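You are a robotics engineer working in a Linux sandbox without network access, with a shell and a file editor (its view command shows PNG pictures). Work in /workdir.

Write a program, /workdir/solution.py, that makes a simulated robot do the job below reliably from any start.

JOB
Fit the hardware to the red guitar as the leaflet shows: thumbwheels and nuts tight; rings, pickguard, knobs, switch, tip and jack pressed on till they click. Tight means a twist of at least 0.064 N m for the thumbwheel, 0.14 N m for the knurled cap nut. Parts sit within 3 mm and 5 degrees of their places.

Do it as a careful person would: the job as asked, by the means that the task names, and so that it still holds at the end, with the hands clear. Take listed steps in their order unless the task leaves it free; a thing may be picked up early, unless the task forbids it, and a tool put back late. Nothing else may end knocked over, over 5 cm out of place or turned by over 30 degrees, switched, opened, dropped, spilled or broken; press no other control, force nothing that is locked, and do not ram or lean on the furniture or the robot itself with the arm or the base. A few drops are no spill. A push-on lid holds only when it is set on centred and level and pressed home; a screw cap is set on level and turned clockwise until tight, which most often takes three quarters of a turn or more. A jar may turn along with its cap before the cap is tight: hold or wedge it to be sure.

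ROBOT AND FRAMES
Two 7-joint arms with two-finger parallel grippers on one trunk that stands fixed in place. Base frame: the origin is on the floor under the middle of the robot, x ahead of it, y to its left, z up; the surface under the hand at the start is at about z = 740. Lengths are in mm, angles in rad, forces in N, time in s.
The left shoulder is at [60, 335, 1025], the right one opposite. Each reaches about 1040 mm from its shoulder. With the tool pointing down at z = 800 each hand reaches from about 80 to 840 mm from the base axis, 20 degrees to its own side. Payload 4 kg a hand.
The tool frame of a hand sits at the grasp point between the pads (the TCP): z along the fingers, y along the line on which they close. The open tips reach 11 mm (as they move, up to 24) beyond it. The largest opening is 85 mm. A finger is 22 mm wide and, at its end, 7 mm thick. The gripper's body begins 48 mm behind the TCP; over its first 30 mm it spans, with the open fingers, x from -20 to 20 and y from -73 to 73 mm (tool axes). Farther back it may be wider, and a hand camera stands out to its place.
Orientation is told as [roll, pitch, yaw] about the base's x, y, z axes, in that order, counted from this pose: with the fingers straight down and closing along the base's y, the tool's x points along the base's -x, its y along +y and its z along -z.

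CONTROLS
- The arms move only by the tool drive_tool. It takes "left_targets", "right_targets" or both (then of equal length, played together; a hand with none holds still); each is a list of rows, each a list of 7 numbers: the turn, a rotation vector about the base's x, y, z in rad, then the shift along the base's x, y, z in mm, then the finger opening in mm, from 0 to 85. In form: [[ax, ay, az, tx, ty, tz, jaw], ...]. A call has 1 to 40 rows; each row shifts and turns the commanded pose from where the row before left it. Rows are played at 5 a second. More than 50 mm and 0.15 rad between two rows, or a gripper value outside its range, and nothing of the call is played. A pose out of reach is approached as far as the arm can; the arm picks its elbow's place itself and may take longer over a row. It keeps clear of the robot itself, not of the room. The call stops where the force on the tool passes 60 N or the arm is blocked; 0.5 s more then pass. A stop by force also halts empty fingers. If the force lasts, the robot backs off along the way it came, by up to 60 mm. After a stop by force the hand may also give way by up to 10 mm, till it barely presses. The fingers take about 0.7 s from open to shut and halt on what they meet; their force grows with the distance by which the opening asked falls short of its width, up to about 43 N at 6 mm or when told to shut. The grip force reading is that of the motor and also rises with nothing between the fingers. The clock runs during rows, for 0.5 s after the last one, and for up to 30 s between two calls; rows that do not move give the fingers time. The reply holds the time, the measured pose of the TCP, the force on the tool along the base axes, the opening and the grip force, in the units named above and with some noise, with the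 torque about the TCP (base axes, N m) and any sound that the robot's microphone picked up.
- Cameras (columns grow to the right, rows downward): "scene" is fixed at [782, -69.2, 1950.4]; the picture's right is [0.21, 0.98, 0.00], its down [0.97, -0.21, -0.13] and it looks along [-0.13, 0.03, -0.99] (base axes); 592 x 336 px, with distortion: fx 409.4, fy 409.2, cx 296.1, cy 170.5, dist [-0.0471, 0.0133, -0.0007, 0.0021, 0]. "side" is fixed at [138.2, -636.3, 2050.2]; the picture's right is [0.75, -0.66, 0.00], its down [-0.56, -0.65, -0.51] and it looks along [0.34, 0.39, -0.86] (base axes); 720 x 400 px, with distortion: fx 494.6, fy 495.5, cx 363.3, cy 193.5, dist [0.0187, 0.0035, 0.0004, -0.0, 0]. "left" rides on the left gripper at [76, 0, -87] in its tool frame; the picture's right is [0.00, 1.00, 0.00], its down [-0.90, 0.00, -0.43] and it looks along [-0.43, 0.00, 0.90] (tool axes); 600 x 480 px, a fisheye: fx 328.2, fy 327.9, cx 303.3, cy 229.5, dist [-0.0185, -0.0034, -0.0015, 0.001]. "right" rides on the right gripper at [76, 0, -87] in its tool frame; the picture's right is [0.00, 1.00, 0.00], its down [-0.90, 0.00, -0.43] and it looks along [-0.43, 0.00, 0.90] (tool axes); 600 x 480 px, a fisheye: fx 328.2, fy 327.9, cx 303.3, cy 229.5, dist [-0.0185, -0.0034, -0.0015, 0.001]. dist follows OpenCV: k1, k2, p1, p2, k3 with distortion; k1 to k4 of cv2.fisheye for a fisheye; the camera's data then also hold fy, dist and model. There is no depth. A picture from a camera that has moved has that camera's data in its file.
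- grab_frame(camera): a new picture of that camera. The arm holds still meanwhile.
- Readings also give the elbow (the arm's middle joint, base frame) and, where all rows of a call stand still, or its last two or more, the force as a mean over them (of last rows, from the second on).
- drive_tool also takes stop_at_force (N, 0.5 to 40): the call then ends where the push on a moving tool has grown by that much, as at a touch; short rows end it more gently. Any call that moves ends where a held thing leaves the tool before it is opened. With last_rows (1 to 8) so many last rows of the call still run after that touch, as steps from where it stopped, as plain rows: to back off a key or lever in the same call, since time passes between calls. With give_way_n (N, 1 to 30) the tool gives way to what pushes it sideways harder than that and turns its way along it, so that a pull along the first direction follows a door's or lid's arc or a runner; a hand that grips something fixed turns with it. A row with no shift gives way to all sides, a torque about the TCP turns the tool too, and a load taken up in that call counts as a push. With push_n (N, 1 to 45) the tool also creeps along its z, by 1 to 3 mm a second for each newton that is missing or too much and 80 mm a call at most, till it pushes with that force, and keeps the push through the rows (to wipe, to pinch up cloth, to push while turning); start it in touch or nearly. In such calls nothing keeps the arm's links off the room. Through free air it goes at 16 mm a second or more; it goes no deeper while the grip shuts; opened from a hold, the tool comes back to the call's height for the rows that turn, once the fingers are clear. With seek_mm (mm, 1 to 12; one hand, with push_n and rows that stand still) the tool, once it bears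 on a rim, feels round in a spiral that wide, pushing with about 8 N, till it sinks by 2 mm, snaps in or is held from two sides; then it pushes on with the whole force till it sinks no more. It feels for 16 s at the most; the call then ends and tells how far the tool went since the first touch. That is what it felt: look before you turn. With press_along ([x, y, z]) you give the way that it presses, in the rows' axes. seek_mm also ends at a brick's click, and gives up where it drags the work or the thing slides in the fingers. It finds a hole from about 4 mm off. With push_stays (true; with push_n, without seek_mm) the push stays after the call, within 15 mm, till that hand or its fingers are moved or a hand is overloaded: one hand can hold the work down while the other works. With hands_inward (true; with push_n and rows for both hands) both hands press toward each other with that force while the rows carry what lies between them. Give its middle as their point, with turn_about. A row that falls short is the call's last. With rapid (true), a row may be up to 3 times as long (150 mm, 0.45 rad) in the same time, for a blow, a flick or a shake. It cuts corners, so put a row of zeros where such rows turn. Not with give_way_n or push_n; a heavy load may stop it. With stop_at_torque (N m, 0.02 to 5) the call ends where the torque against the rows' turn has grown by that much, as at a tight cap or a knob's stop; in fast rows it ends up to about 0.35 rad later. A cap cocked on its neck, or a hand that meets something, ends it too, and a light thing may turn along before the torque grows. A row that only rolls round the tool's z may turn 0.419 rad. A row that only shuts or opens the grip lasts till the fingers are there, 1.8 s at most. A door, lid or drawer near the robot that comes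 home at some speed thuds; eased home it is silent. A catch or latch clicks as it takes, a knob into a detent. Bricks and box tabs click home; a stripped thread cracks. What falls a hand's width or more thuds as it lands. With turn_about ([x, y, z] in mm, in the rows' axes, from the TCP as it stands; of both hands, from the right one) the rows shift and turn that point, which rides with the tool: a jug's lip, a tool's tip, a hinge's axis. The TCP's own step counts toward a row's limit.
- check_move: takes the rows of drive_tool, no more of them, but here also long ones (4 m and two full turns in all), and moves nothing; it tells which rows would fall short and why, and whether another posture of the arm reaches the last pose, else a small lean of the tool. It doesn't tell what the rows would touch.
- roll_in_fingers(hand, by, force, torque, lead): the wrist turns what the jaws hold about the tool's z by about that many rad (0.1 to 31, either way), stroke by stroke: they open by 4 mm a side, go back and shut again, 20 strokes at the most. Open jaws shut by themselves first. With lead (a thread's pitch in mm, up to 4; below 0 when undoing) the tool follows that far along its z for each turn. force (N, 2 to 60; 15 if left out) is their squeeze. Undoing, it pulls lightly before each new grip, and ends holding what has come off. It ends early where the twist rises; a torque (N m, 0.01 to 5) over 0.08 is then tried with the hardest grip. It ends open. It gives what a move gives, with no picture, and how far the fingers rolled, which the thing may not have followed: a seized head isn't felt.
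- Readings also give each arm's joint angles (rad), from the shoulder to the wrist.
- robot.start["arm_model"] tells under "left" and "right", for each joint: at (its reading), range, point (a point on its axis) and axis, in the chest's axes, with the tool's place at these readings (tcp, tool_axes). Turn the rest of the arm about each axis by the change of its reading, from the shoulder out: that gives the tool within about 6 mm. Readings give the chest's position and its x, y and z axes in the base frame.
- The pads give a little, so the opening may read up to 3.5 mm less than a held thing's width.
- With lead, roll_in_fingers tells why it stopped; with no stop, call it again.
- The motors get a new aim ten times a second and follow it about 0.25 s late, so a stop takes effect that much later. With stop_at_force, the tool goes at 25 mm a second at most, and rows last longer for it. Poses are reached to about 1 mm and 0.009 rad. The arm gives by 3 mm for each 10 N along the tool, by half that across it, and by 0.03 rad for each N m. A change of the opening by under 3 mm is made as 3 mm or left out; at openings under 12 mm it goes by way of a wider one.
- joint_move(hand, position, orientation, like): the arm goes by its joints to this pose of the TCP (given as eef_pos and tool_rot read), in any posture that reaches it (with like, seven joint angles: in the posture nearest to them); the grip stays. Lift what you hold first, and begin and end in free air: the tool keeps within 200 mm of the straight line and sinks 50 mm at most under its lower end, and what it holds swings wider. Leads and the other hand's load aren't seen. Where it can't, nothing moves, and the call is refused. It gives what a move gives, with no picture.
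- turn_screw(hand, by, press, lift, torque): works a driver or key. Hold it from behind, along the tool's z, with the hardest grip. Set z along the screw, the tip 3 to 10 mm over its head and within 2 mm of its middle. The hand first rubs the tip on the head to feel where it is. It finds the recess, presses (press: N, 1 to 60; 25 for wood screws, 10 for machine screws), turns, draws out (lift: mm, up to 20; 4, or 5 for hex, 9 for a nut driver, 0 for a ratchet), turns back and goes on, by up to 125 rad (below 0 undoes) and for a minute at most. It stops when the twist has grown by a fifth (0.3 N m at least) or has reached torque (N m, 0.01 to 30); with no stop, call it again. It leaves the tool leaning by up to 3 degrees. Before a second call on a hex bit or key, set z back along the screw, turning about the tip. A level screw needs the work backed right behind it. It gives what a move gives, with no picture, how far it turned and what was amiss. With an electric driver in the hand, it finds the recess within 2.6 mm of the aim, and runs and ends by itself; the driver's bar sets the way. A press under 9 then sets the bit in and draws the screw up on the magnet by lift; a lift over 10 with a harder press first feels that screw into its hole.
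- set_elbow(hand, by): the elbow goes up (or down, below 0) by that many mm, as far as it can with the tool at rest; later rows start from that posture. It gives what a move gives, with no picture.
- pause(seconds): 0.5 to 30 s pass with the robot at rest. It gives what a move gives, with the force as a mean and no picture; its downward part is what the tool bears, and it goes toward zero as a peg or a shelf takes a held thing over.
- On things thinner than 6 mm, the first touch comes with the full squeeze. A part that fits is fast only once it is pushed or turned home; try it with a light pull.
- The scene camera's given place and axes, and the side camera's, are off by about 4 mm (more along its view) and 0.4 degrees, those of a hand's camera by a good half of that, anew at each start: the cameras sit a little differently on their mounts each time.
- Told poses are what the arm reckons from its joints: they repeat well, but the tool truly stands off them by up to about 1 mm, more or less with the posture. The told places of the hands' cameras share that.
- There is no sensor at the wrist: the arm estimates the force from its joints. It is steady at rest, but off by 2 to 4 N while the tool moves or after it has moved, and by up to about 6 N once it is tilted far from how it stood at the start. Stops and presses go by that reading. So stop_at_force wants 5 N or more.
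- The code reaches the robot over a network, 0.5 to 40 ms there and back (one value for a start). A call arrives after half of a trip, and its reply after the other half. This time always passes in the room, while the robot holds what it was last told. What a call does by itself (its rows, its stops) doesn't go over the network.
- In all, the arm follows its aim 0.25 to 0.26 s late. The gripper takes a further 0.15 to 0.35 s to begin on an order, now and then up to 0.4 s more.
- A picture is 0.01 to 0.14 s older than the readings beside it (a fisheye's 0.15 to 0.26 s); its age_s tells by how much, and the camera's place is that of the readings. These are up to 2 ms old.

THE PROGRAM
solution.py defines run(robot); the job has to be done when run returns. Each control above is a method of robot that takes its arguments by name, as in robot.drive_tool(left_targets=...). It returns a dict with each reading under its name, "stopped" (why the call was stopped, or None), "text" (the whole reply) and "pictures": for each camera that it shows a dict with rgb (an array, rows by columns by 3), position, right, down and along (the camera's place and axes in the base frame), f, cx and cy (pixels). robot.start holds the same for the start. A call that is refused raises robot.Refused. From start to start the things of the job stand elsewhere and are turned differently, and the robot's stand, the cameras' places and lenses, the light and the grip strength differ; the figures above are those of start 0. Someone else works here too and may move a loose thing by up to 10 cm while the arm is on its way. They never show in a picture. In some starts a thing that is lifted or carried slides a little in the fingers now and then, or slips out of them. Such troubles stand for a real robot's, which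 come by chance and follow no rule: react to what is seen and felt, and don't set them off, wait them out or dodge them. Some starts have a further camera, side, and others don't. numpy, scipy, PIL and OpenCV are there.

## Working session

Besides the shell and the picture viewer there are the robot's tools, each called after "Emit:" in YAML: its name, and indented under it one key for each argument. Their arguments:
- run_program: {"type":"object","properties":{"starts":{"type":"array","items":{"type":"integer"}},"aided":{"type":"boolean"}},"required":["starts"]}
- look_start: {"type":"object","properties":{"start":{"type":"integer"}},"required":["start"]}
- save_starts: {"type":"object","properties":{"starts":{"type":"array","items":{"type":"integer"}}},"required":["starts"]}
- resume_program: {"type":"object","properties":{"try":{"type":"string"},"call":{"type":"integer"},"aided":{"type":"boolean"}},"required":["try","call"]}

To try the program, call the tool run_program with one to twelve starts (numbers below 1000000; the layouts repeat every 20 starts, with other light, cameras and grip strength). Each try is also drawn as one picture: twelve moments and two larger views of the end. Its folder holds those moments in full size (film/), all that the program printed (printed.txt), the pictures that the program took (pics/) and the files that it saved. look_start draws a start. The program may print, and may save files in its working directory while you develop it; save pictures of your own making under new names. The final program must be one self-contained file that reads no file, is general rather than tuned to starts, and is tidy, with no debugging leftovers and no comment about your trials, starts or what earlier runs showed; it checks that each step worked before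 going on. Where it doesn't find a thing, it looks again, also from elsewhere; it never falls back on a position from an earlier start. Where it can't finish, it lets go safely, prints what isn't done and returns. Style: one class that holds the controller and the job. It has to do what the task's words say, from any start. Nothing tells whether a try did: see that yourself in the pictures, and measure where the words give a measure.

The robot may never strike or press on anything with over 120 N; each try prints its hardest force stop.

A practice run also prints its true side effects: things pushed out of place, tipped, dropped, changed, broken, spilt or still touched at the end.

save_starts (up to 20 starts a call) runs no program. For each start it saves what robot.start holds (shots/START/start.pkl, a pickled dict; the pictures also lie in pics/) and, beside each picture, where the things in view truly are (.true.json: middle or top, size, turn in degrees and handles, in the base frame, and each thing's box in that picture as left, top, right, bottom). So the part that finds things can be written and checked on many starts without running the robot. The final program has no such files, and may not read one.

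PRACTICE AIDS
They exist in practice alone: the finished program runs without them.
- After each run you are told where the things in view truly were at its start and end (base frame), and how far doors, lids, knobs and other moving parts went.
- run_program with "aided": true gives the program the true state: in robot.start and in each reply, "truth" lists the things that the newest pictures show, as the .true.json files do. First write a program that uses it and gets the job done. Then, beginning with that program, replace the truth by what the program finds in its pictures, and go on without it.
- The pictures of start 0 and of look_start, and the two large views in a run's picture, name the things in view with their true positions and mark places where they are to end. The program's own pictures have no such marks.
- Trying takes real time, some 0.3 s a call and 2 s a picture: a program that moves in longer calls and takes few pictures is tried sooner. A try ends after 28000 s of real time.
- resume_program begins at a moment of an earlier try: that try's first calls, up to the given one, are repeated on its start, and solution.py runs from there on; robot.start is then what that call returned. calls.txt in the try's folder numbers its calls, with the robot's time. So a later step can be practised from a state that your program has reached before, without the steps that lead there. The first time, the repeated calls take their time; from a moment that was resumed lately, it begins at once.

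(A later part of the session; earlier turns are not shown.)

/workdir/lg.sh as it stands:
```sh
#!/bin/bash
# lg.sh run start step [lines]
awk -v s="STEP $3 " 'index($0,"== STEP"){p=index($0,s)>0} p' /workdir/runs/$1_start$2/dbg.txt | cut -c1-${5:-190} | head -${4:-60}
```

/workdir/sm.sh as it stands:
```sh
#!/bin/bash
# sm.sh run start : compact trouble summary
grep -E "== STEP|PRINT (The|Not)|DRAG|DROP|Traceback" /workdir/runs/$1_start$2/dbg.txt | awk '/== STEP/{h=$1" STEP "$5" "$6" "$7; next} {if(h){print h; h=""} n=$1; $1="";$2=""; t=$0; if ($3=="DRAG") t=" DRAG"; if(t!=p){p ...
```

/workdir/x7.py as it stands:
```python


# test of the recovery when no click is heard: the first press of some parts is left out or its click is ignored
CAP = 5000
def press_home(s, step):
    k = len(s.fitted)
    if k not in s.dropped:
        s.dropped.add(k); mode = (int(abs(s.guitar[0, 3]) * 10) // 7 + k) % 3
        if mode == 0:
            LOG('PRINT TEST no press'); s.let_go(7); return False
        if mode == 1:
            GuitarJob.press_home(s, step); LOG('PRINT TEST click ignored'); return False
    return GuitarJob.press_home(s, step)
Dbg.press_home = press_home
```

Emit:
run_program:
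  starts: [235,1086,1073,1050,1003,1027,1058,1008,1011,1010,234,232]
  aided: true

```text
start 235: the program ran to its end; ended at 2053 s after 896 calls; force stops 0; side effects: none; picture: runs/043_start235/film.png
truly, at the start (base frame, mm): painted guitar middle [533.0, 8.0, 773.0], turned -93.0 degrees; covered pickup middle [585.0, 561.0, 755.0], turned 99.0 degrees; twin-coil pickup middle [464.0, 321.0, 763.0], turned 2.0 degrees; slim pickup middle [400.0, 419.0, 763.0], turned 139.0 degrees; control plate middle [611.0, 268.0, 764.0], turned 0.0 degrees; saddle bridge middle [456.0, -275.0, 755.0], turned -90.0 degrees; tailpiece bar middle [611.0, -275.0, 756.0], turned -90.0 degrees; pickup ring middle [554.0, 422.0, 752.0], turned -90.0 degrees; pickup ring middle [554.0, 342.0, 752.0], turned -90.0 degrees; control knob middle [539.0, -335.0, 756.0], turned -90.0 degrees; control knob middle [638.0, -333.0, 756.0], turned 144.0 degrees; control knob middle [422.0, -442.0, 748.0], turned -174.0 degrees; pickguard middle [657.0, 452.0, 752.0], turned 108.0 degrees; thumbwheel middle [443.0, -353.0, 752.0], turned -118.0 degrees; knurled cap nut middle [623.0, -446.0, 747.0], turned 10.0 degrees; thumbwheel middle [627.0, -498.0, 744.0], turned 22.0 degrees
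truly, at the end (base frame, mm): painted guitar middle [533.0, 8.0, 773.0], turned -93.0 degrees; covered pickup middle [537.0, 94.0, 781.0], turned 87.0 degrees; twin-coil pickup middle [532.0, -16.0, 781.0], turned 87.0 degrees; slim pickup middle [534.0, 39.0, 781.0], turned 87.0 degrees; control plate middle [417.0, -78.0, 787.0], turned -93.0 degrees; saddle bridge middle [529.0, -66.0, 799.0], turned -94.0 degrees; tailpiece bar middle [527.0, -111.0, 792.0], turned -93.0 degrees; pickup ring middle [531.0, -16.0, 788.0], turned -93.0 degrees; pickup ring middle [537.0, 94.0, 788.0], turned -93.0 degrees; control knob middle [419.0, -29.0, 801.0], turned -43.0 degrees; control knob middle [417.0, -78.0, 801.0], turned 165.0 degrees; control knob middle [414.0, -128.0, 801.0], turned 133.0 degrees; pickguard middle [451.0, 82.0, 790.0], turned -93.0 degrees; thumbwheel middle [492.0, -64.0, 788.0], turned -81.0 degrees; knurled cap nut middle [486.0, -110.0, 803.0], turned -34.0 degrees; thumbwheel middle [566.0, -68.0, 788.0], turned 70.0 degrees
19 of 19: the switch tip is fitted

start 1086: the program ran to its end; ended at 2935 s after 1170 calls; force stops 0; side effects: none; picture: runs/043_start1086/film.png
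truly, at the start (base frame, mm): painted guitar middle [623.0, -47.0, 773.0], turned -89.0 degrees; covered pickup middle [671.0, 487.0, 755.0], turned -149.0 degrees; twin-coil pickup middle [487.0, 486.0, 755.0], turned -172.0 degrees; slim pickup middle [493.0, 293.0, 763.0], turned 172.0 degrees; control plate middle [710.0, 225.0, 764.0], turned -179.0 degrees; saddle bridge middle [475.0, -478.0, 754.0], turned 1.0 degrees; tailpiece bar middle [661.0, -325.0, 756.0], turned -90.0 degrees; pickup ring middle [851.0, 245.0, 744.0], turned 21.0 degrees; pickup ring middle [606.0, 287.0, 752.0], turned -88.0 degrees; control knob middle [589.0, -385.0, 756.0], turned -90.0 degrees; control knob middle [522.0, -403.0, 756.0], turned -155.0 degrees; control knob middle [542.0, -588.0, 748.0], turned 148.0 degrees; pickguard middle [714.0, 333.0, 754.0], turned -88.0 degrees; thumbwheel middle [687.0, -381.0, 752.0], turned 75.0 degrees; knurled cap nut middle [748.0, -374.0, 755.0], turned -115.0 degrees; thumbwheel middle [552.0, -360.0, 752.0], turned 9.0 degrees
truly, at the end (base frame, mm): painted guitar middle [622.0, -48.0, 773.0], turned -89.0 degrees; covered pickup middle [621.0, 39.0, 781.0], turned -89.0 degrees; twin-coil pickup middle [624.0, -72.0, 781.0], turned -89.0 degrees; slim pickup middle [622.0, -17.0, 781.0], turned -89.0 degrees; control plate middle [710.0, 225.0, 764.0], turned -179.0 degrees; saddle bridge middle [624.0, -122.0, 799.0], turned 91.0 degrees; tailpiece bar middle [625.0, -168.0, 792.0], turned -89.0 degrees; pickup ring middle [620.0, 39.0, 788.0], turned -88.0 degrees; pickup ring middle [623.0, -71.0, 788.0], turned -89.0 degrees; control knob middle [589.0, -385.0, 756.0], turned -90.0 degrees; control knob middle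 [522.0, -403.0, 756.0], turned -155.0 degrees; control knob middle [542.0, -588.0, 748.0], turned 148.0 degrees; pickguard middle [749.0, 342.0, 754.0], turned -85.0 degrees; thumbwheel middle [661.0, -120.0, 788.0], turned 35.0 degrees; knurled cap nut middle [584.0, -168.0, 803.0], turned -146.0 degrees; thumbwheel middle [587.0, -122.0, 788.0], turned 31.0 degrees
Not done (no pickguard is to be seen):

start 1073: the program ran to its end; ended at 1999 s after 860 calls; force stops 0; side effects: none; picture: runs/043_start1073/film.png
truly, at the start (base frame, mm): painted guitar middle [448.0, 54.0, 773.0], turned -94.0 degrees; covered pickup middle [410.0, 488.0, 763.0], turned -176.0 degrees; twin-coil pickup middle [360.0, 602.0, 755.0], turned -92.0 degrees; slim pickup middle [329.0, 348.0, 763.0], turned 127.0 degrees; control plate middle [511.0, 318.0, 764.0], turned 0.0 degrees; saddle bridge middle [415.0, -223.0, 755.0], turned -108.0 degrees; tailpiece bar middle [683.0, -282.0, 748.0], turned -62.0 degrees; pickup ring middle [527.0, 583.0, 744.0], turned 106.0 degrees; pickup ring middle [454.0, 392.0, 752.0], turned -90.0 degrees; control knob middle [439.0, -285.0, 756.0], turned -90.0 degrees; control knob middle [380.0, -450.0, 748.0], turned 31.0 degrees; control knob middle [489.0, -227.0, 756.0], turned -90.0 degrees; pickguard middle [724.0, 374.0, 746.0], turned -155.0 degrees; thumbwheel middle [473.0, -450.0, 744.0], turned 76.0 degrees; knurled cap nut middle [551.0, -296.0, 755.0], turned -90.0 degrees; thumbwheel middle [320.0, -242.0, 752.0], turned 129.0 degrees
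truly, at the end (base frame, mm): painted guitar middle [447.0, 54.0, 773.0], turned -93.0 degrees; covered pickup middle [452.0, 140.0, 781.0], turned -93.0 degrees; twin-coil pickup middle [445.0, 31.0, 781.0], turned -93.0 degrees; slim pickup middle [449.0, 85.0, 781.0], turned 87.0 degrees; control plate middle [331.0, -31.0, 787.0], turned -93.0 degrees; saddle bridge middle [442.0, -19.0, 799.0], turned -93.0 degrees; tailpiece bar middle [439.0, -64.0, 792.0], turned -93.0 degrees; pickup ring middle [445.0, 31.0, 788.0], turned -93.0 degrees; pickup ring middle [451.0, 140.0, 788.0], turned -93.0 degrees; control knob middle [328.0, -81.0, 801.0], turned 32.0 degrees; control knob middle [334.0, 19.0, 801.0], turned 48.0 degrees; control knob middle [331.0, -31.0, 801.0], turned -8.0 degrees; pickguard middle [366.0, 129.0, 790.0], turned -94.0 degrees; thumbwheel middle [405.0, -17.0, 788.0], turned -109.0 degrees; knurled cap nut middle [399.0, -63.0, 803.0], turned -52.0 degrees; thumbwheel middle [479.0, -21.0, 788.0], turned 156.0 degrees
19 of 19: the switch tip is fitted

start 1050: the program ran to its end; ended at 2414 s after 1096 calls; force stops 0; side effects: none; picture: runs/043_start1050/film.png
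truly, at the start (base frame, mm): painted guitar middle [606.0, 99.0, 773.0], turned -90.0 degrees; covered pickup middle [686.0, 617.0, 755.0], turned 59.0 degrees; twin-coil pickup middle [503.0, 640.0, 755.0], turned 86.0 degrees; slim pickup middle [477.0, 313.0, 749.0], turned 158.0 degrees; control plate middle [661.0, 368.0, 764.0], turned 0.0 degrees; saddle bridge middle [506.0, -175.0, 755.0], turned -90.0 degrees; tailpiece bar middle [615.0, -170.0, 756.0], turned 123.0 degrees; pickup ring middle [498.0, 478.0, 752.0], turned -45.0 degrees; pickup ring middle [604.0, 442.0, 752.0], turned -90.0 degrees; control knob middle [589.0, -235.0, 756.0], turned -90.0 degrees; control knob middle [716.0, -226.0, 756.0], turned -109.0 degrees; control knob middle [522.0, -351.0, 748.0], turned 178.0 degrees; pickguard middle [775.0, 460.0, 750.0], turned 140.0 degrees; thumbwheel middle [597.0, -279.0, 752.0], turned 170.0 degrees; knurled cap nut middle [729.0, -176.0, 755.0], turned -10.0 degrees; thumbwheel middle [550.0, -266.0, 752.0], turned 54.0 degrees
truly, at the end (base frame, mm): painted guitar middle [606.0, 100.0, 773.0], turned -90.0 degrees; covered pickup middle [606.0, 187.0, 781.0], turned 90.0 degrees; twin-coil pickup middle [606.0, 77.0, 781.0], turned 89.0 degrees; slim pickup middle [605.0, 131.0, 781.0], turned 90.0 degrees; control plate middle [495.0, 9.0, 787.0], turned -89.0 degrees; saddle bridge middle [605.0, 27.0, 799.0], turned -90.0 degrees; tailpiece bar middle [605.0, -19.0, 792.0], turned 90.0 degrees; pickup ring middle [606.0, 77.0, 788.0], turned -90.0 degrees; pickup ring middle [606.0, 187.0, 788.0], turned -90.0 degrees; control knob middle [495.0, -41.0, 801.0], turned -53.0 degrees; control knob middle [495.0, 9.0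, 801.0], turned -95.0 degrees; control knob middle [494.0, 59.0, 801.0], turned 167.0 degrees; pickguard middle [521.0, 170.0, 790.0], turned -90.0 degrees; thumbwheel middle [643.0, 27.0, 788.0], turned 142.0 degrees; knurled cap nut middle [565.0, -19.0, 803.0], turned -18.0 degrees; thumbwheel middle [569.0, 27.0, 788.0], turned 107.0 degrees
19 of 19: the switch tip is fitted

start 1003: the program ran to its end; ended at 2418 s after 1052 calls; force stops 0; side effects: none; picture: runs/043_start1003/film.png
truly, at the start (base frame, mm): painted guitar middle [635.0, 39.0, 773.0], turned -87.0 degrees; covered pickup middle [742.0, 525.0, 759.0], turned -81.0 degrees; twin-coil pickup middle [551.0, 410.0, 763.0], turned -11.0 degrees; slim pickup middle [507.0, 552.0, 755.0], turned 54.0 degrees; control plate middle [650.0, 312.0, 764.0], turned -178.0 degrees; saddle bridge middle [651.0, -423.0, 747.0], turned 89.0 degrees; tailpiece bar middle [711.0, -225.0, 756.0], turned -90.0 degrees; pickup ring middle [609.0, 534.0, 749.0], turned 143.0 degrees; pickup ring middle [637.0, 384.0, 752.0], turned -87.0 degrees; control knob middle [639.0, -285.0, 756.0], turned -90.0 degrees; control knob middle [553.0, -344.0, 756.0], turned -88.0 degrees; control knob middle [524.0, -302.0, 756.0], turned 178.0 degrees; pickguard middle [807.0, 384.0, 750.0], turned -169.0 degrees; thumbwheel middle [557.0, -438.0, 744.0], turned 20.0 degrees; knurled cap nut middle [771.0, -317.0, 755.0], turned 38.0 degrees; thumbwheel middle [512.0, -264.0, 752.0], turned -25.0 degrees
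truly, at the end (base frame, mm): painted guitar middle [633.0, 39.0, 773.0], turned -87.0 degrees; covered pickup middle [628.0, 125.0, 781.0], turned -86.0 degrees; twin-coil pickup middle [635.0, 16.0, 781.0], turned 93.0 degrees; slim pickup middle [631.0, 70.0, 781.0], turned 94.0 degrees; control plate middle [625.0, -514.0, 757.0], turned -141.0 degrees; saddle bridge middle [638.0, -34.0, 799.0], turned 94.0 degrees; tailpiece bar middle [640.0, -80.0, 792.0], turned -87.0 degrees; pickup ring middle [628.0, 125.0, 788.0], turned 93.0 degrees; pickup ring middle [635.0, 16.0, 788.0], turned -86.0 degrees; control knob middle [625.0, -514.0, 771.0], turned -112.0 degrees; control knob middle [586.0, -545.0, 771.0], turned -145.0 degrees; control knob middle [664.0, -482.0, 771.0], turned 156.0 degrees; pickguard middle [544.0, 104.0, 790.0], turned -87.0 degrees; thumbwheel middle [674.0, -32.0, 788.0], turned 33.0 degrees; knurled cap nut middle [681.0, -78.0, 803.0], turned 86.0 degrees; thumbwheel middle [601.0, -36.0, 788.0], turned -50.0 degrees
Not done (no control knob is to be seen):

start 1027: the program ran to its end; ended at 4082 s after 1749 calls; force stops 0; side effects: none; picture: runs/043_start1027/film.png
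truly, at the start (base frame, mm): painted guitar middle [644.0, 96.0, 773.0], turned -89.0 degrees; covered pickup middle [498.0, 567.0, 760.0], turned -122.0 degrees; twin-coil pickup middle [543.0, 470.0, 763.0], turned -9.0 degrees; slim pickup middle [533.0, 380.0, 763.0], turned -69.0 degrees; control plate middle [685.0, 365.0, 764.0], turned -166.0 degrees; saddle bridge middle [809.0, -218.0, 754.0], turned 87.0 degrees; tailpiece bar middle [773.0, -163.0, 756.0], turned -64.0 degrees; pickup ring middle [631.0, 639.0, 744.0], turned 15.0 degrees; pickup ring middle [661.0, 436.0, 752.0], turned -86.0 degrees; control knob middle [639.0, -235.0, 756.0], turned -90.0 degrees; control knob middle [831.0, -262.0, 748.0], turned -98.0 degrees; control knob middle [636.0, -323.0, 756.0], turned 153.0 degrees; pickguard middle [870.0, 427.0, 746.0], turned 121.0 degrees; thumbwheel middle [538.0, -245.0, 752.0], turned 65.0 degrees; knurled cap nut middle [559.0, -339.0, 750.0], turned -3.0 degrees; thumbwheel middle [660.0, -391.0, 744.0], turned 13.0 degrees
truly, at the end (base frame, mm): painted guitar middle [645.0, 98.0, 773.0], turned -88.0 degrees; covered pickup middle [643.0, 184.0, 781.0], turned -88.0 degrees; twin-coil pickup middle [646.0, 74.0, 781.0], turned 92.0 degrees; slim pickup middle [645.0, 129.0, 781.0], turned -88.0 degrees; control plate middle [596.0, -57.0, 800.0], turned -67.0 degrees; saddle bridge middle [649.0, 24.0, 799.0], turned 92.0 degrees; tailpiece bar middle [649.0, -22.0, 792.0], turned -88.0 degrees; pickup ring middle [642.0, 184.0, 788.0], turned 92.0 degrees; pickup ring middle [646.0, 74.0, 788.0], turned -88.0 degrees; control knob middle [609.0, -52.0, 800.0], turned -67.0 degrees; control knob middle [590.0, -6.0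, 800.0], turned -67.0 degrees; control knob middle [629.0, -98.0, 800.0], turned 113.0 degrees; pickguard middle [558.0, 165.0, 790.0], turned -88.0 degrees; thumbwheel middle [685.0, 25.0, 788.0], turned 28.0 degrees; knurled cap nut middle [608.0, -23.0, 803.0], turned -90.0 degrees; thumbwheel middle [611.0, 23.0, 788.0], turned 28.0 degrees
Not done (the control knob could not be fitted):

start 1058: the program ran to its end; ended at 3192 s after 1417 calls; force stops 0; side effects: none; picture: runs/043_start1058/film.png
truly, at the start (base frame, mm): painted guitar middle [653.0, -2.0, 773.0], turned -97.0 degrees; covered pickup middle [504.0, 436.0, 763.0], turned 66.0 degrees; twin-coil pickup middle [541.0, 324.0, 763.0], turned -33.0 degrees; slim pickup middle [545.0, 531.0, 755.0], turned 169.0 degrees; control plate middle [711.0, 268.0, 764.0], turned 0.0 degrees; saddle bridge middle [508.0, -284.0, 755.0], turned -95.0 degrees; tailpiece bar middle [734.0, -275.0, 756.0], turned 99.0 degrees; pickup ring middle [744.0, 493.0, 749.0], turned 37.0 degrees; pickup ring middle [654.0, 342.0, 752.0], turned -90.0 degrees; control knob middle [639.0, -335.0, 756.0], turned -90.0 degrees; control knob middle [528.0, -462.0, 748.0], turned 175.0 degrees; control knob middle [879.0, -319.0, 748.0], turned -166.0 degrees; pickguard middle [905.0, 345.0, 746.0], turned 149.0 degrees; thumbwheel middle [634.0, -277.0, 752.0], turned -114.0 degrees; knurled cap nut middle [546.0, -370.0, 755.0], turned -78.0 degrees; thumbwheel middle [870.0, -274.0, 744.0], turned 141.0 degrees
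truly, at the end (base frame, mm): painted guitar middle [653.0, -2.0, 773.0], turned -97.0 degrees; covered pickup middle [664.0, 84.0, 781.0], turned 84.0 degrees; twin-coil pickup middle [651.0, -25.0, 781.0], turned -97.0 degrees; slim pickup middle [657.0, 29.0, 781.0], turned 83.0 degrees; control plate middle [581.0, -296.0, 764.0], turned -121.0 degrees; saddle bridge middle [645.0, -75.0, 799.0], turned -97.0 degrees; tailpiece bar middle [640.0, -120.0, 792.0], turned 83.0 degrees; pickup ring middle [650.0, -25.0, 788.0], turned -96.0 degrees; pickup ring middle [663.0, 84.0, 788.0], turned -96.0 degrees; control knob middle [532.0, -79.0, 774.0], turned -50.0 degrees; control knob middle [581.0, -296.0, 779.0], turned 169.0 degrees; control knob middle [606.0, -253.0, 779.0], turned -67.0 degrees; pickguard middle [577.0, 77.0, 790.0], turned -97.0 degrees; thumbwheel middle [681.0, -79.0, 788.0], turned -122.0 degrees; knurled cap nut middle [680.0, -126.0, 803.0], turned -29.0 degrees; thumbwheel middle [608.0, -71.0, 788.0], turned -111.0 degrees
Not done (no control knob is to be seen):

start 1008: the program ran to its end; ended at 710 s after 411 calls; force stops 0; side effects: gt wheel1 is still touched; picture: runs/043_start1008/film.png
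truly, at the start (base frame, mm): painted guitar middle [440.0, 115.0, 773.0], turned -90.0 degrees; covered pickup middle [298.0, 520.0, 763.0], turned 135.0 degrees; twin-coil pickup middle [482.0, 631.0, 755.0], turned -165.0 degrees; slim pickup middle [347.0, 421.0, 763.0], turned -48.0 degrees; control plate middle [718.0, 407.0, 757.0], turned 97.0 degrees; saddle bridge middle [313.0, -319.0, 755.0], turned -175.0 degrees; tailpiece bar middle [486.0, -180.0, 756.0], turned -5.0 degrees; pickup ring middle [549.0, 413.0, 752.0], turned -10.0 degrees; pickup ring middle [454.0, 442.0, 752.0], turned -90.0 degrees; control knob middle [439.0, -235.0, 756.0], turned -90.0 degrees; control knob middle [314.0, -184.0, 756.0], turned -45.0 degrees; control knob middle [540.0, -218.0, 756.0], turned -172.0 degrees; pickguard middle [655.0, 575.0, 746.0], turned 148.0 degrees; thumbwheel middle [531.0, -370.0, 744.0], turned 158.0 degrees; knurled cap nut middle [630.0, -266.0, 747.0], turned 157.0 degrees; thumbwheel middle [362.0, -232.0, 752.0], turned -50.0 degrees
truly, at the end (base frame, mm): painted guitar middle [452.0, 96.0, 773.0], turned -90.0 degrees; covered pickup middle [298.0, 520.0, 763.0], turned 135.0 degrees; twin-coil pickup middle [482.0, 631.0, 755.0], turned -165.0 degrees; slim pickup middle [347.0, 421.0, 763.0], turned -48.0 degrees; control plate middle [718.0, 407.0, 757.0], turned 97.0 degrees; saddle bridge middle [313.0, -319.0, 755.0], turned -175.0 degrees; tailpiece bar middle [486.0, -180.0, 756.0], turned -5.0 degrees; pickup ring middle [549.0, 413.0, 752.0], turned -10.0 degrees; pickup ring middle [454.0, 442.0, 752.0], turned -90.0 degrees; control knob middle [439.0, -235.0, 756.0], turned -90.0 degrees; control knob middle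 [314.0, -184.0, 756.0], turned -45.0 degrees; control knob middle [540.0, -218.0, 756.0], turned -172.0 degrees; pickguard middle [655.0, 575.0, 746.0], turned 148.0 degrees; thumbwheel middle [531.0, -370.0, 744.0], turned 158.0 degrees; knurled cap nut middle [630.0, -266.0, 747.0], turned 157.0 degrees; thumbwheel middle [487.0, 23.0, 822.0], turned 117.0 degrees
Not done (the thumbwheel could not be fitted):
The hand could not be cleared: there is no place to set it down

start 1011: the program ran to its end; ended at 2229 s after 935 calls; force stops 0; side effects: none; picture: runs/043_start1011/film.png
truly, at the start (base frame, mm): painted guitar middle [508.0, 45.0, 773.0], turned -89.0 degrees; covered pickup middle [386.0, 399.0, 763.0], turned -112.0 degrees; twin-coil pickup middle [433.0, 566.0, 755.0], turned -24.0 degrees; slim pickup middle [413.0, 317.0, 763.0], turned 8.0 degrees; control plate middle [552.0, 314.0, 764.0], turned 175.0 degrees; saddle bridge middle [447.0, -264.0, 755.0], turned 5.0 degrees; tailpiece bar middle [567.0, -213.0, 756.0], turned 115.0 degrees; pickup ring middle [600.0, 526.0, 750.0], turned -37.0 degrees; pickup ring middle [504.0, 392.0, 752.0], turned -90.0 degrees; control knob middle [486.0, -277.0, 756.0], turned -90.0 degrees; control knob middle [468.0, -348.0, 756.0], turned -127.0 degrees; control knob middle [407.0, -308.0, 756.0], turned 97.0 degrees; pickguard middle [775.0, 375.0, 746.0], turned -24.0 degrees; thumbwheel middle [385.0, -270.0, 752.0], turned 5.0 degrees; knurled cap nut middle [592.0, -320.0, 755.0], turned -137.0 degrees; thumbwheel middle [649.0, -316.0, 752.0], turned -79.0 degrees
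truly, at the end (base frame, mm): painted guitar middle [508.0, 44.0, 773.0], turned -89.0 degrees; covered pickup middle [507.0, 130.0, 781.0], turned -89.0 degrees; twin-coil pickup middle [508.0, 20.0, 781.0], turned -89.0 degrees; slim pickup middle [508.0, 75.0, 781.0], turned 91.0 degrees; control plate middle [498.0, -249.0, 764.0], turned -76.0 degrees; saddle bridge middle [509.0, -30.0, 799.0], turned -90.0 degrees; tailpiece bar middle [509.0, -76.0, 792.0], turned 90.0 degrees; pickup ring middle [507.0, 130.0, 788.0], turned -89.0 degrees; pickup ring middle [508.0, 20.0, 788.0], turned 91.0 degrees; control knob middle [498.0, -249.0, 779.0], turned -42.0 degrees; control knob middle [486.0, -201.0, 779.0], turned -92.0 degrees; control knob middle [398.0, -50.0, 774.0], turned 109.0 degrees; pickguard middle [422.0, 113.0, 790.0], turned -90.0 degrees; thumbwheel middle [472.0, -30.0, 788.0], turned 13.0 degrees; knurled cap nut middle [550.0, -75.0, 803.0], turned -148.0 degrees; thumbwheel middle [546.0, -29.0, 788.0], turned -32.0 degrees
Not done (no control knob is to be seen):

start 1010: the program ran to its end; ended at 2614 s after 1117 calls; force stops 0; side effects: none; picture: runs/043_start1010/film.png
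truly, at the start (base frame, mm): painted guitar middle [606.0, 100.0, 773.0], turned -90.0 degrees; covered pickup middle [686.0, 618.0, 755.0], turned 59.0 degrees; twin-coil pickup middle [503.0, 641.0, 755.0], turned 86.0 degrees; slim pickup middle [477.0, 313.0, 749.0], turned 158.0 degrees; control plate middle [661.0, 368.0, 764.0], turned 0.0 degrees; saddle bridge middle [506.0, -175.0, 755.0], turned -90.0 degrees; tailpiece bar middle [615.0, -170.0, 756.0], turned 123.0 degrees; pickup ring middle [498.0, 478.0, 752.0], turned -44.0 degrees; pickup ring middle [604.0, 442.0, 752.0], turned -90.0 degrees; control knob middle [589.0, -235.0, 756.0], turned -90.0 degrees; control knob middle [716.0, -226.0, 756.0], turned -109.0 degrees; control knob middle [522.0, -351.0, 748.0], turned 178.0 degrees; pickguard middle [775.0, 461.0, 750.0], turned 140.0 degrees; thumbwheel middle [597.0, -279.0, 752.0], turned 170.0 degrees; knurled cap nut middle [729.0, -176.0, 755.0], turned -10.0 degrees; thumbwheel middle [550.0, -266.0, 752.0], turned 54.0 degrees
truly, at the end (base frame, mm): painted guitar middle [606.0, 99.0, 773.0], turned -90.0 degrees; covered pickup middle [606.0, 186.0, 781.0], turned 90.0 degrees; twin-coil pickup middle [606.0, 76.0, 781.0], turned 90.0 degrees; slim pickup middle [605.0, 131.0, 781.0], turned 90.0 degrees; control plate middle [495.0, 7.0, 787.0], turned -90.0 degrees; saddle bridge middle [606.0, 26.0, 799.0], turned -89.0 degrees; tailpiece bar middle [606.0, -20.0, 792.0], turned 90.0 degrees; pickup ring middle [606.0, 186.0, 788.0], turned -90.0 degrees; pickup ring middle [606.0, 76.0, 788.0], turned -90.0 degrees; control knob middle [495.0, 7.0, 801.0], turned -72.0 degrees; control knob middle [495.0, -43.0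, 801.0], turned -60.0 degrees; control knob middle [495.0, 57.0, 801.0], turned -153.0 degrees; pickguard middle [521.0, 170.0, 790.0], turned -90.0 degrees; thumbwheel middle [643.0, 26.0, 788.0], turned -166.0 degrees; knurled cap nut middle [564.0, -20.0, 803.0], turned -20.0 degrees; thumbwheel middle [569.0, 26.0, 788.0], turned 46.0 degrees
Not done (no control knob is to be seen):

start 234: the program ran to its end; ended at 2267 s after 1052 calls; force stops 0; side effects: none; picture: runs/043_start234/film.png
truly, at the start (base frame, mm): painted guitar middle [646.0, -56.0, 773.0], turned -90.0 degrees; covered pickup middle [553.0, 197.0, 763.0], turned -86.0 degrees; twin-coil pickup middle [608.0, 494.0, 755.0], turned -132.0 degrees; slim pickup middle [946.0, 240.0, 755.0], turned 126.0 degrees; control plate middle [695.0, 204.0, 764.0], turned -1.0 degrees; saddle bridge middle [509.0, -340.0, 755.0], turned 97.0 degrees; tailpiece bar middle [711.0, -325.0, 756.0], turned -90.0 degrees; pickup ring middle [726.0, 454.0, 744.0], turned -102.0 degrees; pickup ring middle [640.0, 280.0, 752.0], turned -91.0 degrees; control knob middle [639.0, -385.0, 756.0], turned -90.0 degrees; control knob middle [736.0, -407.0, 756.0], turned -89.0 degrees; control knob middle [706.0, -449.0, 756.0], turned 133.0 degrees; pickguard middle [750.0, 319.0, 754.0], turned -91.0 degrees; thumbwheel middle [521.0, -441.0, 752.0], turned -113.0 degrees; knurled cap nut middle [763.0, -450.0, 755.0], turned 76.0 degrees; thumbwheel middle [601.0, -553.0, 744.0], turned -89.0 degrees
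truly, at the end (base frame, mm): painted guitar middle [646.0, -56.0, 773.0], turned -90.0 degrees; covered pickup middle [645.0, 30.0, 781.0], turned -90.0 degrees; twin-coil pickup middle [647.0, -79.0, 781.0], turned -90.0 degrees; slim pickup middle [646.0, -25.0, 781.0], turned 90.0 degrees; control plate middle [535.0, -148.0, 787.0], turned -90.0 degrees; saddle bridge middle [647.0, -130.0, 799.0], turned 90.0 degrees; tailpiece bar middle [647.0, -175.0, 792.0], turned -90.0 degrees; pickup ring middle [646.0, -80.0, 788.0], turned 91.0 degrees; pickup ring middle [645.0, 30.0, 788.0], turned -89.0 degrees; control knob middle [534.0, -98.0, 801.0], turned -35.0 degrees; control knob middle [535.0, -198.0, 801.0], turned -33.0 degrees; control knob middle [535.0, -148.0, 801.0], turned 170.0 degrees; pickguard middle [560.0, 14.0, 790.0], turned -90.0 degrees; thumbwheel middle [683.0, -129.0, 788.0], turned -156.0 degrees; knurled cap nut middle [606.0, -176.0, 803.0], turned 117.0 degrees; thumbwheel middle [609.0, -130.0, 788.0], turned -49.0 degrees
19 of 19: the switch tip is fitted

start 232: the program ran to its end; ended at 3812 s after 1855 calls; force stops 0; side effects: gt plate on the floor; picture: runs/043_start232/film.png
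truly, at the start (base frame, mm): painted guitar middle [537.0, -42.0, 773.0], turned -91.0 degrees; covered pickup middle [407.0, 437.0, 760.0], turned 151.0 degrees; twin-coil pickup middle [433.0, 323.0, 763.0], turned 12.0 degrees; slim pickup middle [547.0, 458.0, 755.0], turned -113.0 degrees; control plate middle [657.0, 212.0, 764.0], turned 176.0 degrees; saddle bridge middle [533.0, -574.0, 747.0], turned 33.0 degrees; tailpiece bar middle [620.0, -314.0, 756.0], turned -91.0 degrees; pickup ring middle [554.0, 372.0, 752.0], turned -90.0 degrees; pickup ring middle [554.0, 292.0, 752.0], turned -90.0 degrees; control knob middle [547.0, -373.0, 756.0], turned -91.0 degrees; control knob middle [524.0, -446.0, 756.0], turned 56.0 degrees; control knob middle [478.0, -438.0, 756.0], turned -151.0 degrees; pickguard middle [731.0, 316.0, 749.0], turned 118.0 degrees; thumbwheel middle [603.0, -401.0, 752.0], turned 138.0 degrees; knurled cap nut middle [593.0, -447.0, 755.0], turned 131.0 degrees; thumbwheel middle [665.0, -374.0, 752.0], turned 27.0 degrees
truly, at the end (base frame, mm): painted guitar middle [535.0, -47.0, 773.0], turned -91.0 degrees; covered pickup middle [537.0, 39.0, 781.0], turned 89.0 degrees; twin-coil pickup middle [535.0, -71.0, 781.0], turned 89.0 degrees; slim pickup middle [535.0, -16.0, 781.0], turned -92.0 degrees; control plate middle [-9.0, -287.0, 42.0], turned -92.0 degrees; saddle bridge middle [532.0, -121.0, 799.0], turned 89.0 degrees; tailpiece bar middle [532.0, -166.0, 792.0], turned -91.0 degrees; pickup ring middle [534.0, -71.0, 788.0], turned -91.0 degrees; pickup ring middle [537.0, 39.0, 788.0], turned -91.0 degrees; control knob middle [424.0, -85.0, 774.0], turned -53.0 degrees; control knob middle [422.0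, -89.0, 791.0], turned -31.0 degrees; control knob middle [-18.0, -246.0, 73.0], turned -120.0 degrees; pickguard middle [451.0, 25.0, 790.0], turned -91.0 degrees; thumbwheel middle [570.0, -122.0, 788.0], turned 154.0 degrees; knurled cap nut middle [491.0, -166.0, 803.0], turned -176.0 degrees; thumbwheel middle [496.0, -120.0, 788.0], turned -107.0 degrees
Not done (the control knob could not be fitted):
```

```bash
cd /workdir; ./sm.sh 043 1008 | head -30; head -24 runs/043_start1008/dbg.txt | cut -c1-150; ./lg.sh 043 1008 1 30;  ./lg.sh 043 1008 2 70
```

```text
41 STEP 1 thumbwheel cpu
   65  PRINT The thumbwheel: the guitar is no longer where it was seen
   123  PRINT The thumbwheel: it does not go onto its seat
   154  PRINT The thumbwheel: the guitar is no longer where it was seen
   217  PRINT The thumbwheel: its thread does not take this way up
   327  PRINT The thumbwheel: it does not go onto its seat
   358  PRINT The thumbwheel: the guitar is no longer where it was seen
   411  PRINT The thumbwheel: it has slid in the fingers
   411  PRINT The thumbwheel: there is no place to set it down
   411  PRINT Not done (the thumbwheel could not be fitted): thumbwheel, thumbwheel, saddle bridge, tailpiece bar, cap nut, cap nu
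   411  PRINT The hand could not be cleared: there is no place to set it down
2 8    joint_move [-1.3 0.2 -0.7 1.8 0.1 1.1 2.2]
4 14    joint_move [-1.3 0.2 -0.7 1.8 0.2 1.2 2.2]
41 59 guitar [439.2 112.1 784.2] -89.60 cpu 27.82
41 59    control plate [718.1 406.8 756.5] y96 t2 s0.27
41 59    cap nut [675.2 -257.3 750.7] y-59 t90 s0.14
41 59    cap nut [629.4 -267.4 752.1] y46 t91 s0.22
41 59    pickguard [655.0 574.8 745.5] y148 t1 s0.41
41 59    control knob [537.8 -219.0 761.6] y1 t1 s0.17
41 59    jack [532.2 -288.9 768.5] y5 t2 s0.19
41 59    thumbwheel [530.6 -371.9 748.7] y0 t0 s0.26
41 59    pickup ring [549.3 412.8 751.0] y170 t0 s0.46
41 59    tailpiece bar [483.9 -181.2 760.7] y126 t177 s0.29
41 59    twin-coil pickup [481.9 631.2 754.6] y15 t0 s0.75
41 59    control knob [438.2 -236.0 762.9] y-5 t0 s0.14
41 59    pickup ring [454.5 441.6 750.5] y90 t0 s0.74
41 59    jack [406.8 -409.1 755.9] y-3 t9 s0.21
41 59    thumbwheel [361.6 -232.4 755.9] y-1 t1 s0.33
41 59    cap nut [371.9 -310.0 760.0] y-3 t91 s0.19
41 59    slim pickup [347.5 420.9 762.2] y132 t1 s0.75
41 59    control knob [312.3 -184.6 761.6] y5 t2 s0.25
41 59    saddle bridge [311.4 -320.4 758.1] y18 t174 s0.23
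41 59    covered pickup [297.9 519.9 762.5] y135 t0 s0.50
41 59 == STEP 1 thumbwheel cpu 27.83
43 87    joint_move [-1.3 0.2 -0.7 1.8 0.2 1.2 2.2]
41 59 == STEP 1 thumbwheel cpu 27.83
43 87    joint_move [-1.3 0.2 -0.7 1.8 0.2 1.2 2.2]
50 102  inspect thumbwheel [361.6 -232.4 755.9] y-1 t1 s0.33 -> thumbwheel [362.4 -231.9 752.0] y-180 t0 s0.30 [5.2 7.9 8.1 8.2 1.7] ['thumb t180 y115 0.29']
50 102  pick right pitch 0.00 cost 0.26 open 31.80 to seat q3 -0.72
58 113    shut to 16.80
58 113    width 16.80 held [-0.7 0.0 26.9]
63 120    load slid 1.52 0.58 [-1.5 -0.1 -0.3] [0.0 -0.1 0.0]
63 120    guitar False [0.0 0.0 0.0]
65 122 PRINT The thumbwheel: the guitar is no longer where it was seen
68 126    load slid 1.45 0.51 [-1.4 -0.1 -0.3] [0.0 -0.0 0.0]
72 133    set down thumbwheel [609.6 -77.6 744.0] y120 t0 s1.00
81 146  inspect thumbwheel [609.6 -77.6 744.0] y120 t0 s1.00 -> thumbwheel [613.0 -76.2 746.6] y-179 t0 s0.20 [4.2 7.3 8.9 8.2 25.4] ['thumb t89 y140 0.12']
81 146  pick right pitch -0.00 cost 0.01 open 31.80 to seat q3 -0.69
89 160    shut to 16.50
89 160    width 16.50 held [-0.1 0.0 26.5]
94 166    load slid 1.11 0.63 [-1.1 0.0 -0.2] [0.0 0.0 -0.0]
94 166    guitar 0.28 [-3.4 -0.8 -0.3]
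96 168    load slid 1.11 0.59 [-1.1 0.0 -0.2] [0.1 0.1 -0.0]
96 168    guitar 0.30 [-0.3 -2.5 -0.2]
99 172    push 6  [69.3 36.8 25.6] [0.7, 0.9, 6.0]
100 172    stopped stopped in row 7 (right hand): it sank and bears again, or is held from two sides; the commanded pose is now the measured one
100 172    extra {'the right tool went since the first touch': [-5.2, -1.0, -4.7]}
100 179    push 10 {'seek_mm': 3} [70.4 32.1 20.7] [-0.4, 0.6, 1.7]
101 181    push 6  [69.9 32.4 20.4] [-2.1, 0.2, 7.1]
104 183    load slid 1.40 0.57 [-1.4 -0.1 -0.3] [-0.0 0.1 0.0]
104 183    guitar 0.29 [0.6 2.7 0.2]
106 184    load slid 1.39 0.60 [-1.4 -0.1 -0.3] [-0.0 0.0 0.0]
106 184    guitar 0.30 [-1.1 -2.8 -0.1]
109 189    push 6  [69.8 37.4 24.9] [2.0, 0.1, 6.6]
110 189    stopped stopped in row 7 (right hand): it sank and bears again, or is held from two sides; the commanded pose is now the measured one
```

```bash
cd /workdir && ls && wc -l src/*.py && cat build.sh
```

```text
base.py
both.sh
build.sh
cal1.py
cal2.py
cal3.py
cal4.py
cal5.py
cal6.py
cam.py
corr13.pkl
cs1.py
cs2.py
dbg.py
dev.py
ed.py
ims.py
lg.sh
mont.py
o1.py
o10.py
o11.py
o12.py
o2.py
o3.py
o4.py
o5.py
o6.py
o7.py
o8.py
o9.py
p1.py
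pics
pl.py
prep.py
q1.py
q2.py
r1.py
r10.py
r11.py
r12.py
r13.py
r2.py
r3.py
r4.py
r5.py
r6.py
r7.py
r8.py
r9.py
runs
s1.py
sheet.py
shots
sm.sh
solution.py
src
start0
t1.py
t2.py
t3.py
u1.py
u10.py
u11.py
u12.py
u13.py
u2.py
u3.py
u4.py
u5.py
u6.py
u7.py
u8.py
u9.py
v
w1.py
w2.py
w2.sh
w3.py
w4.py
w5.py
w6.py
x1.py
x2.py
x3.py
x4.py
x5.py
x6.py
x7.py
   222 src/a_geom.py
   127 src/b_see.py
   256 src/c_parts.py
    67 src/ca_tint.py
   396 src/cb_find.py
    62 src/d_arm.py
   367 src/e_plan.py
   650 src/f_job.py
  2147 total
#!/bin/bash
# ./build.sh      -> final solution.py ; ./build.sh dbg [extra.py] -> with debug wrapper
cd /workdir
cat src/a_geom.py src/b_see.py src/c_parts.py src/ca_tint.py src/cb_find.py src/d_arm.py src/e_plan.py src/f_job.py > solution.py
if [ "$1" = dbg ]; then cat dbg.py $2 >> solution.py; else sed -i '/#DBG$/d' solution.py; fi
python -m pyflakes solution.py 2>/dev/null; python -c "import ast;ast.parse(open('solution.py').read())"
```

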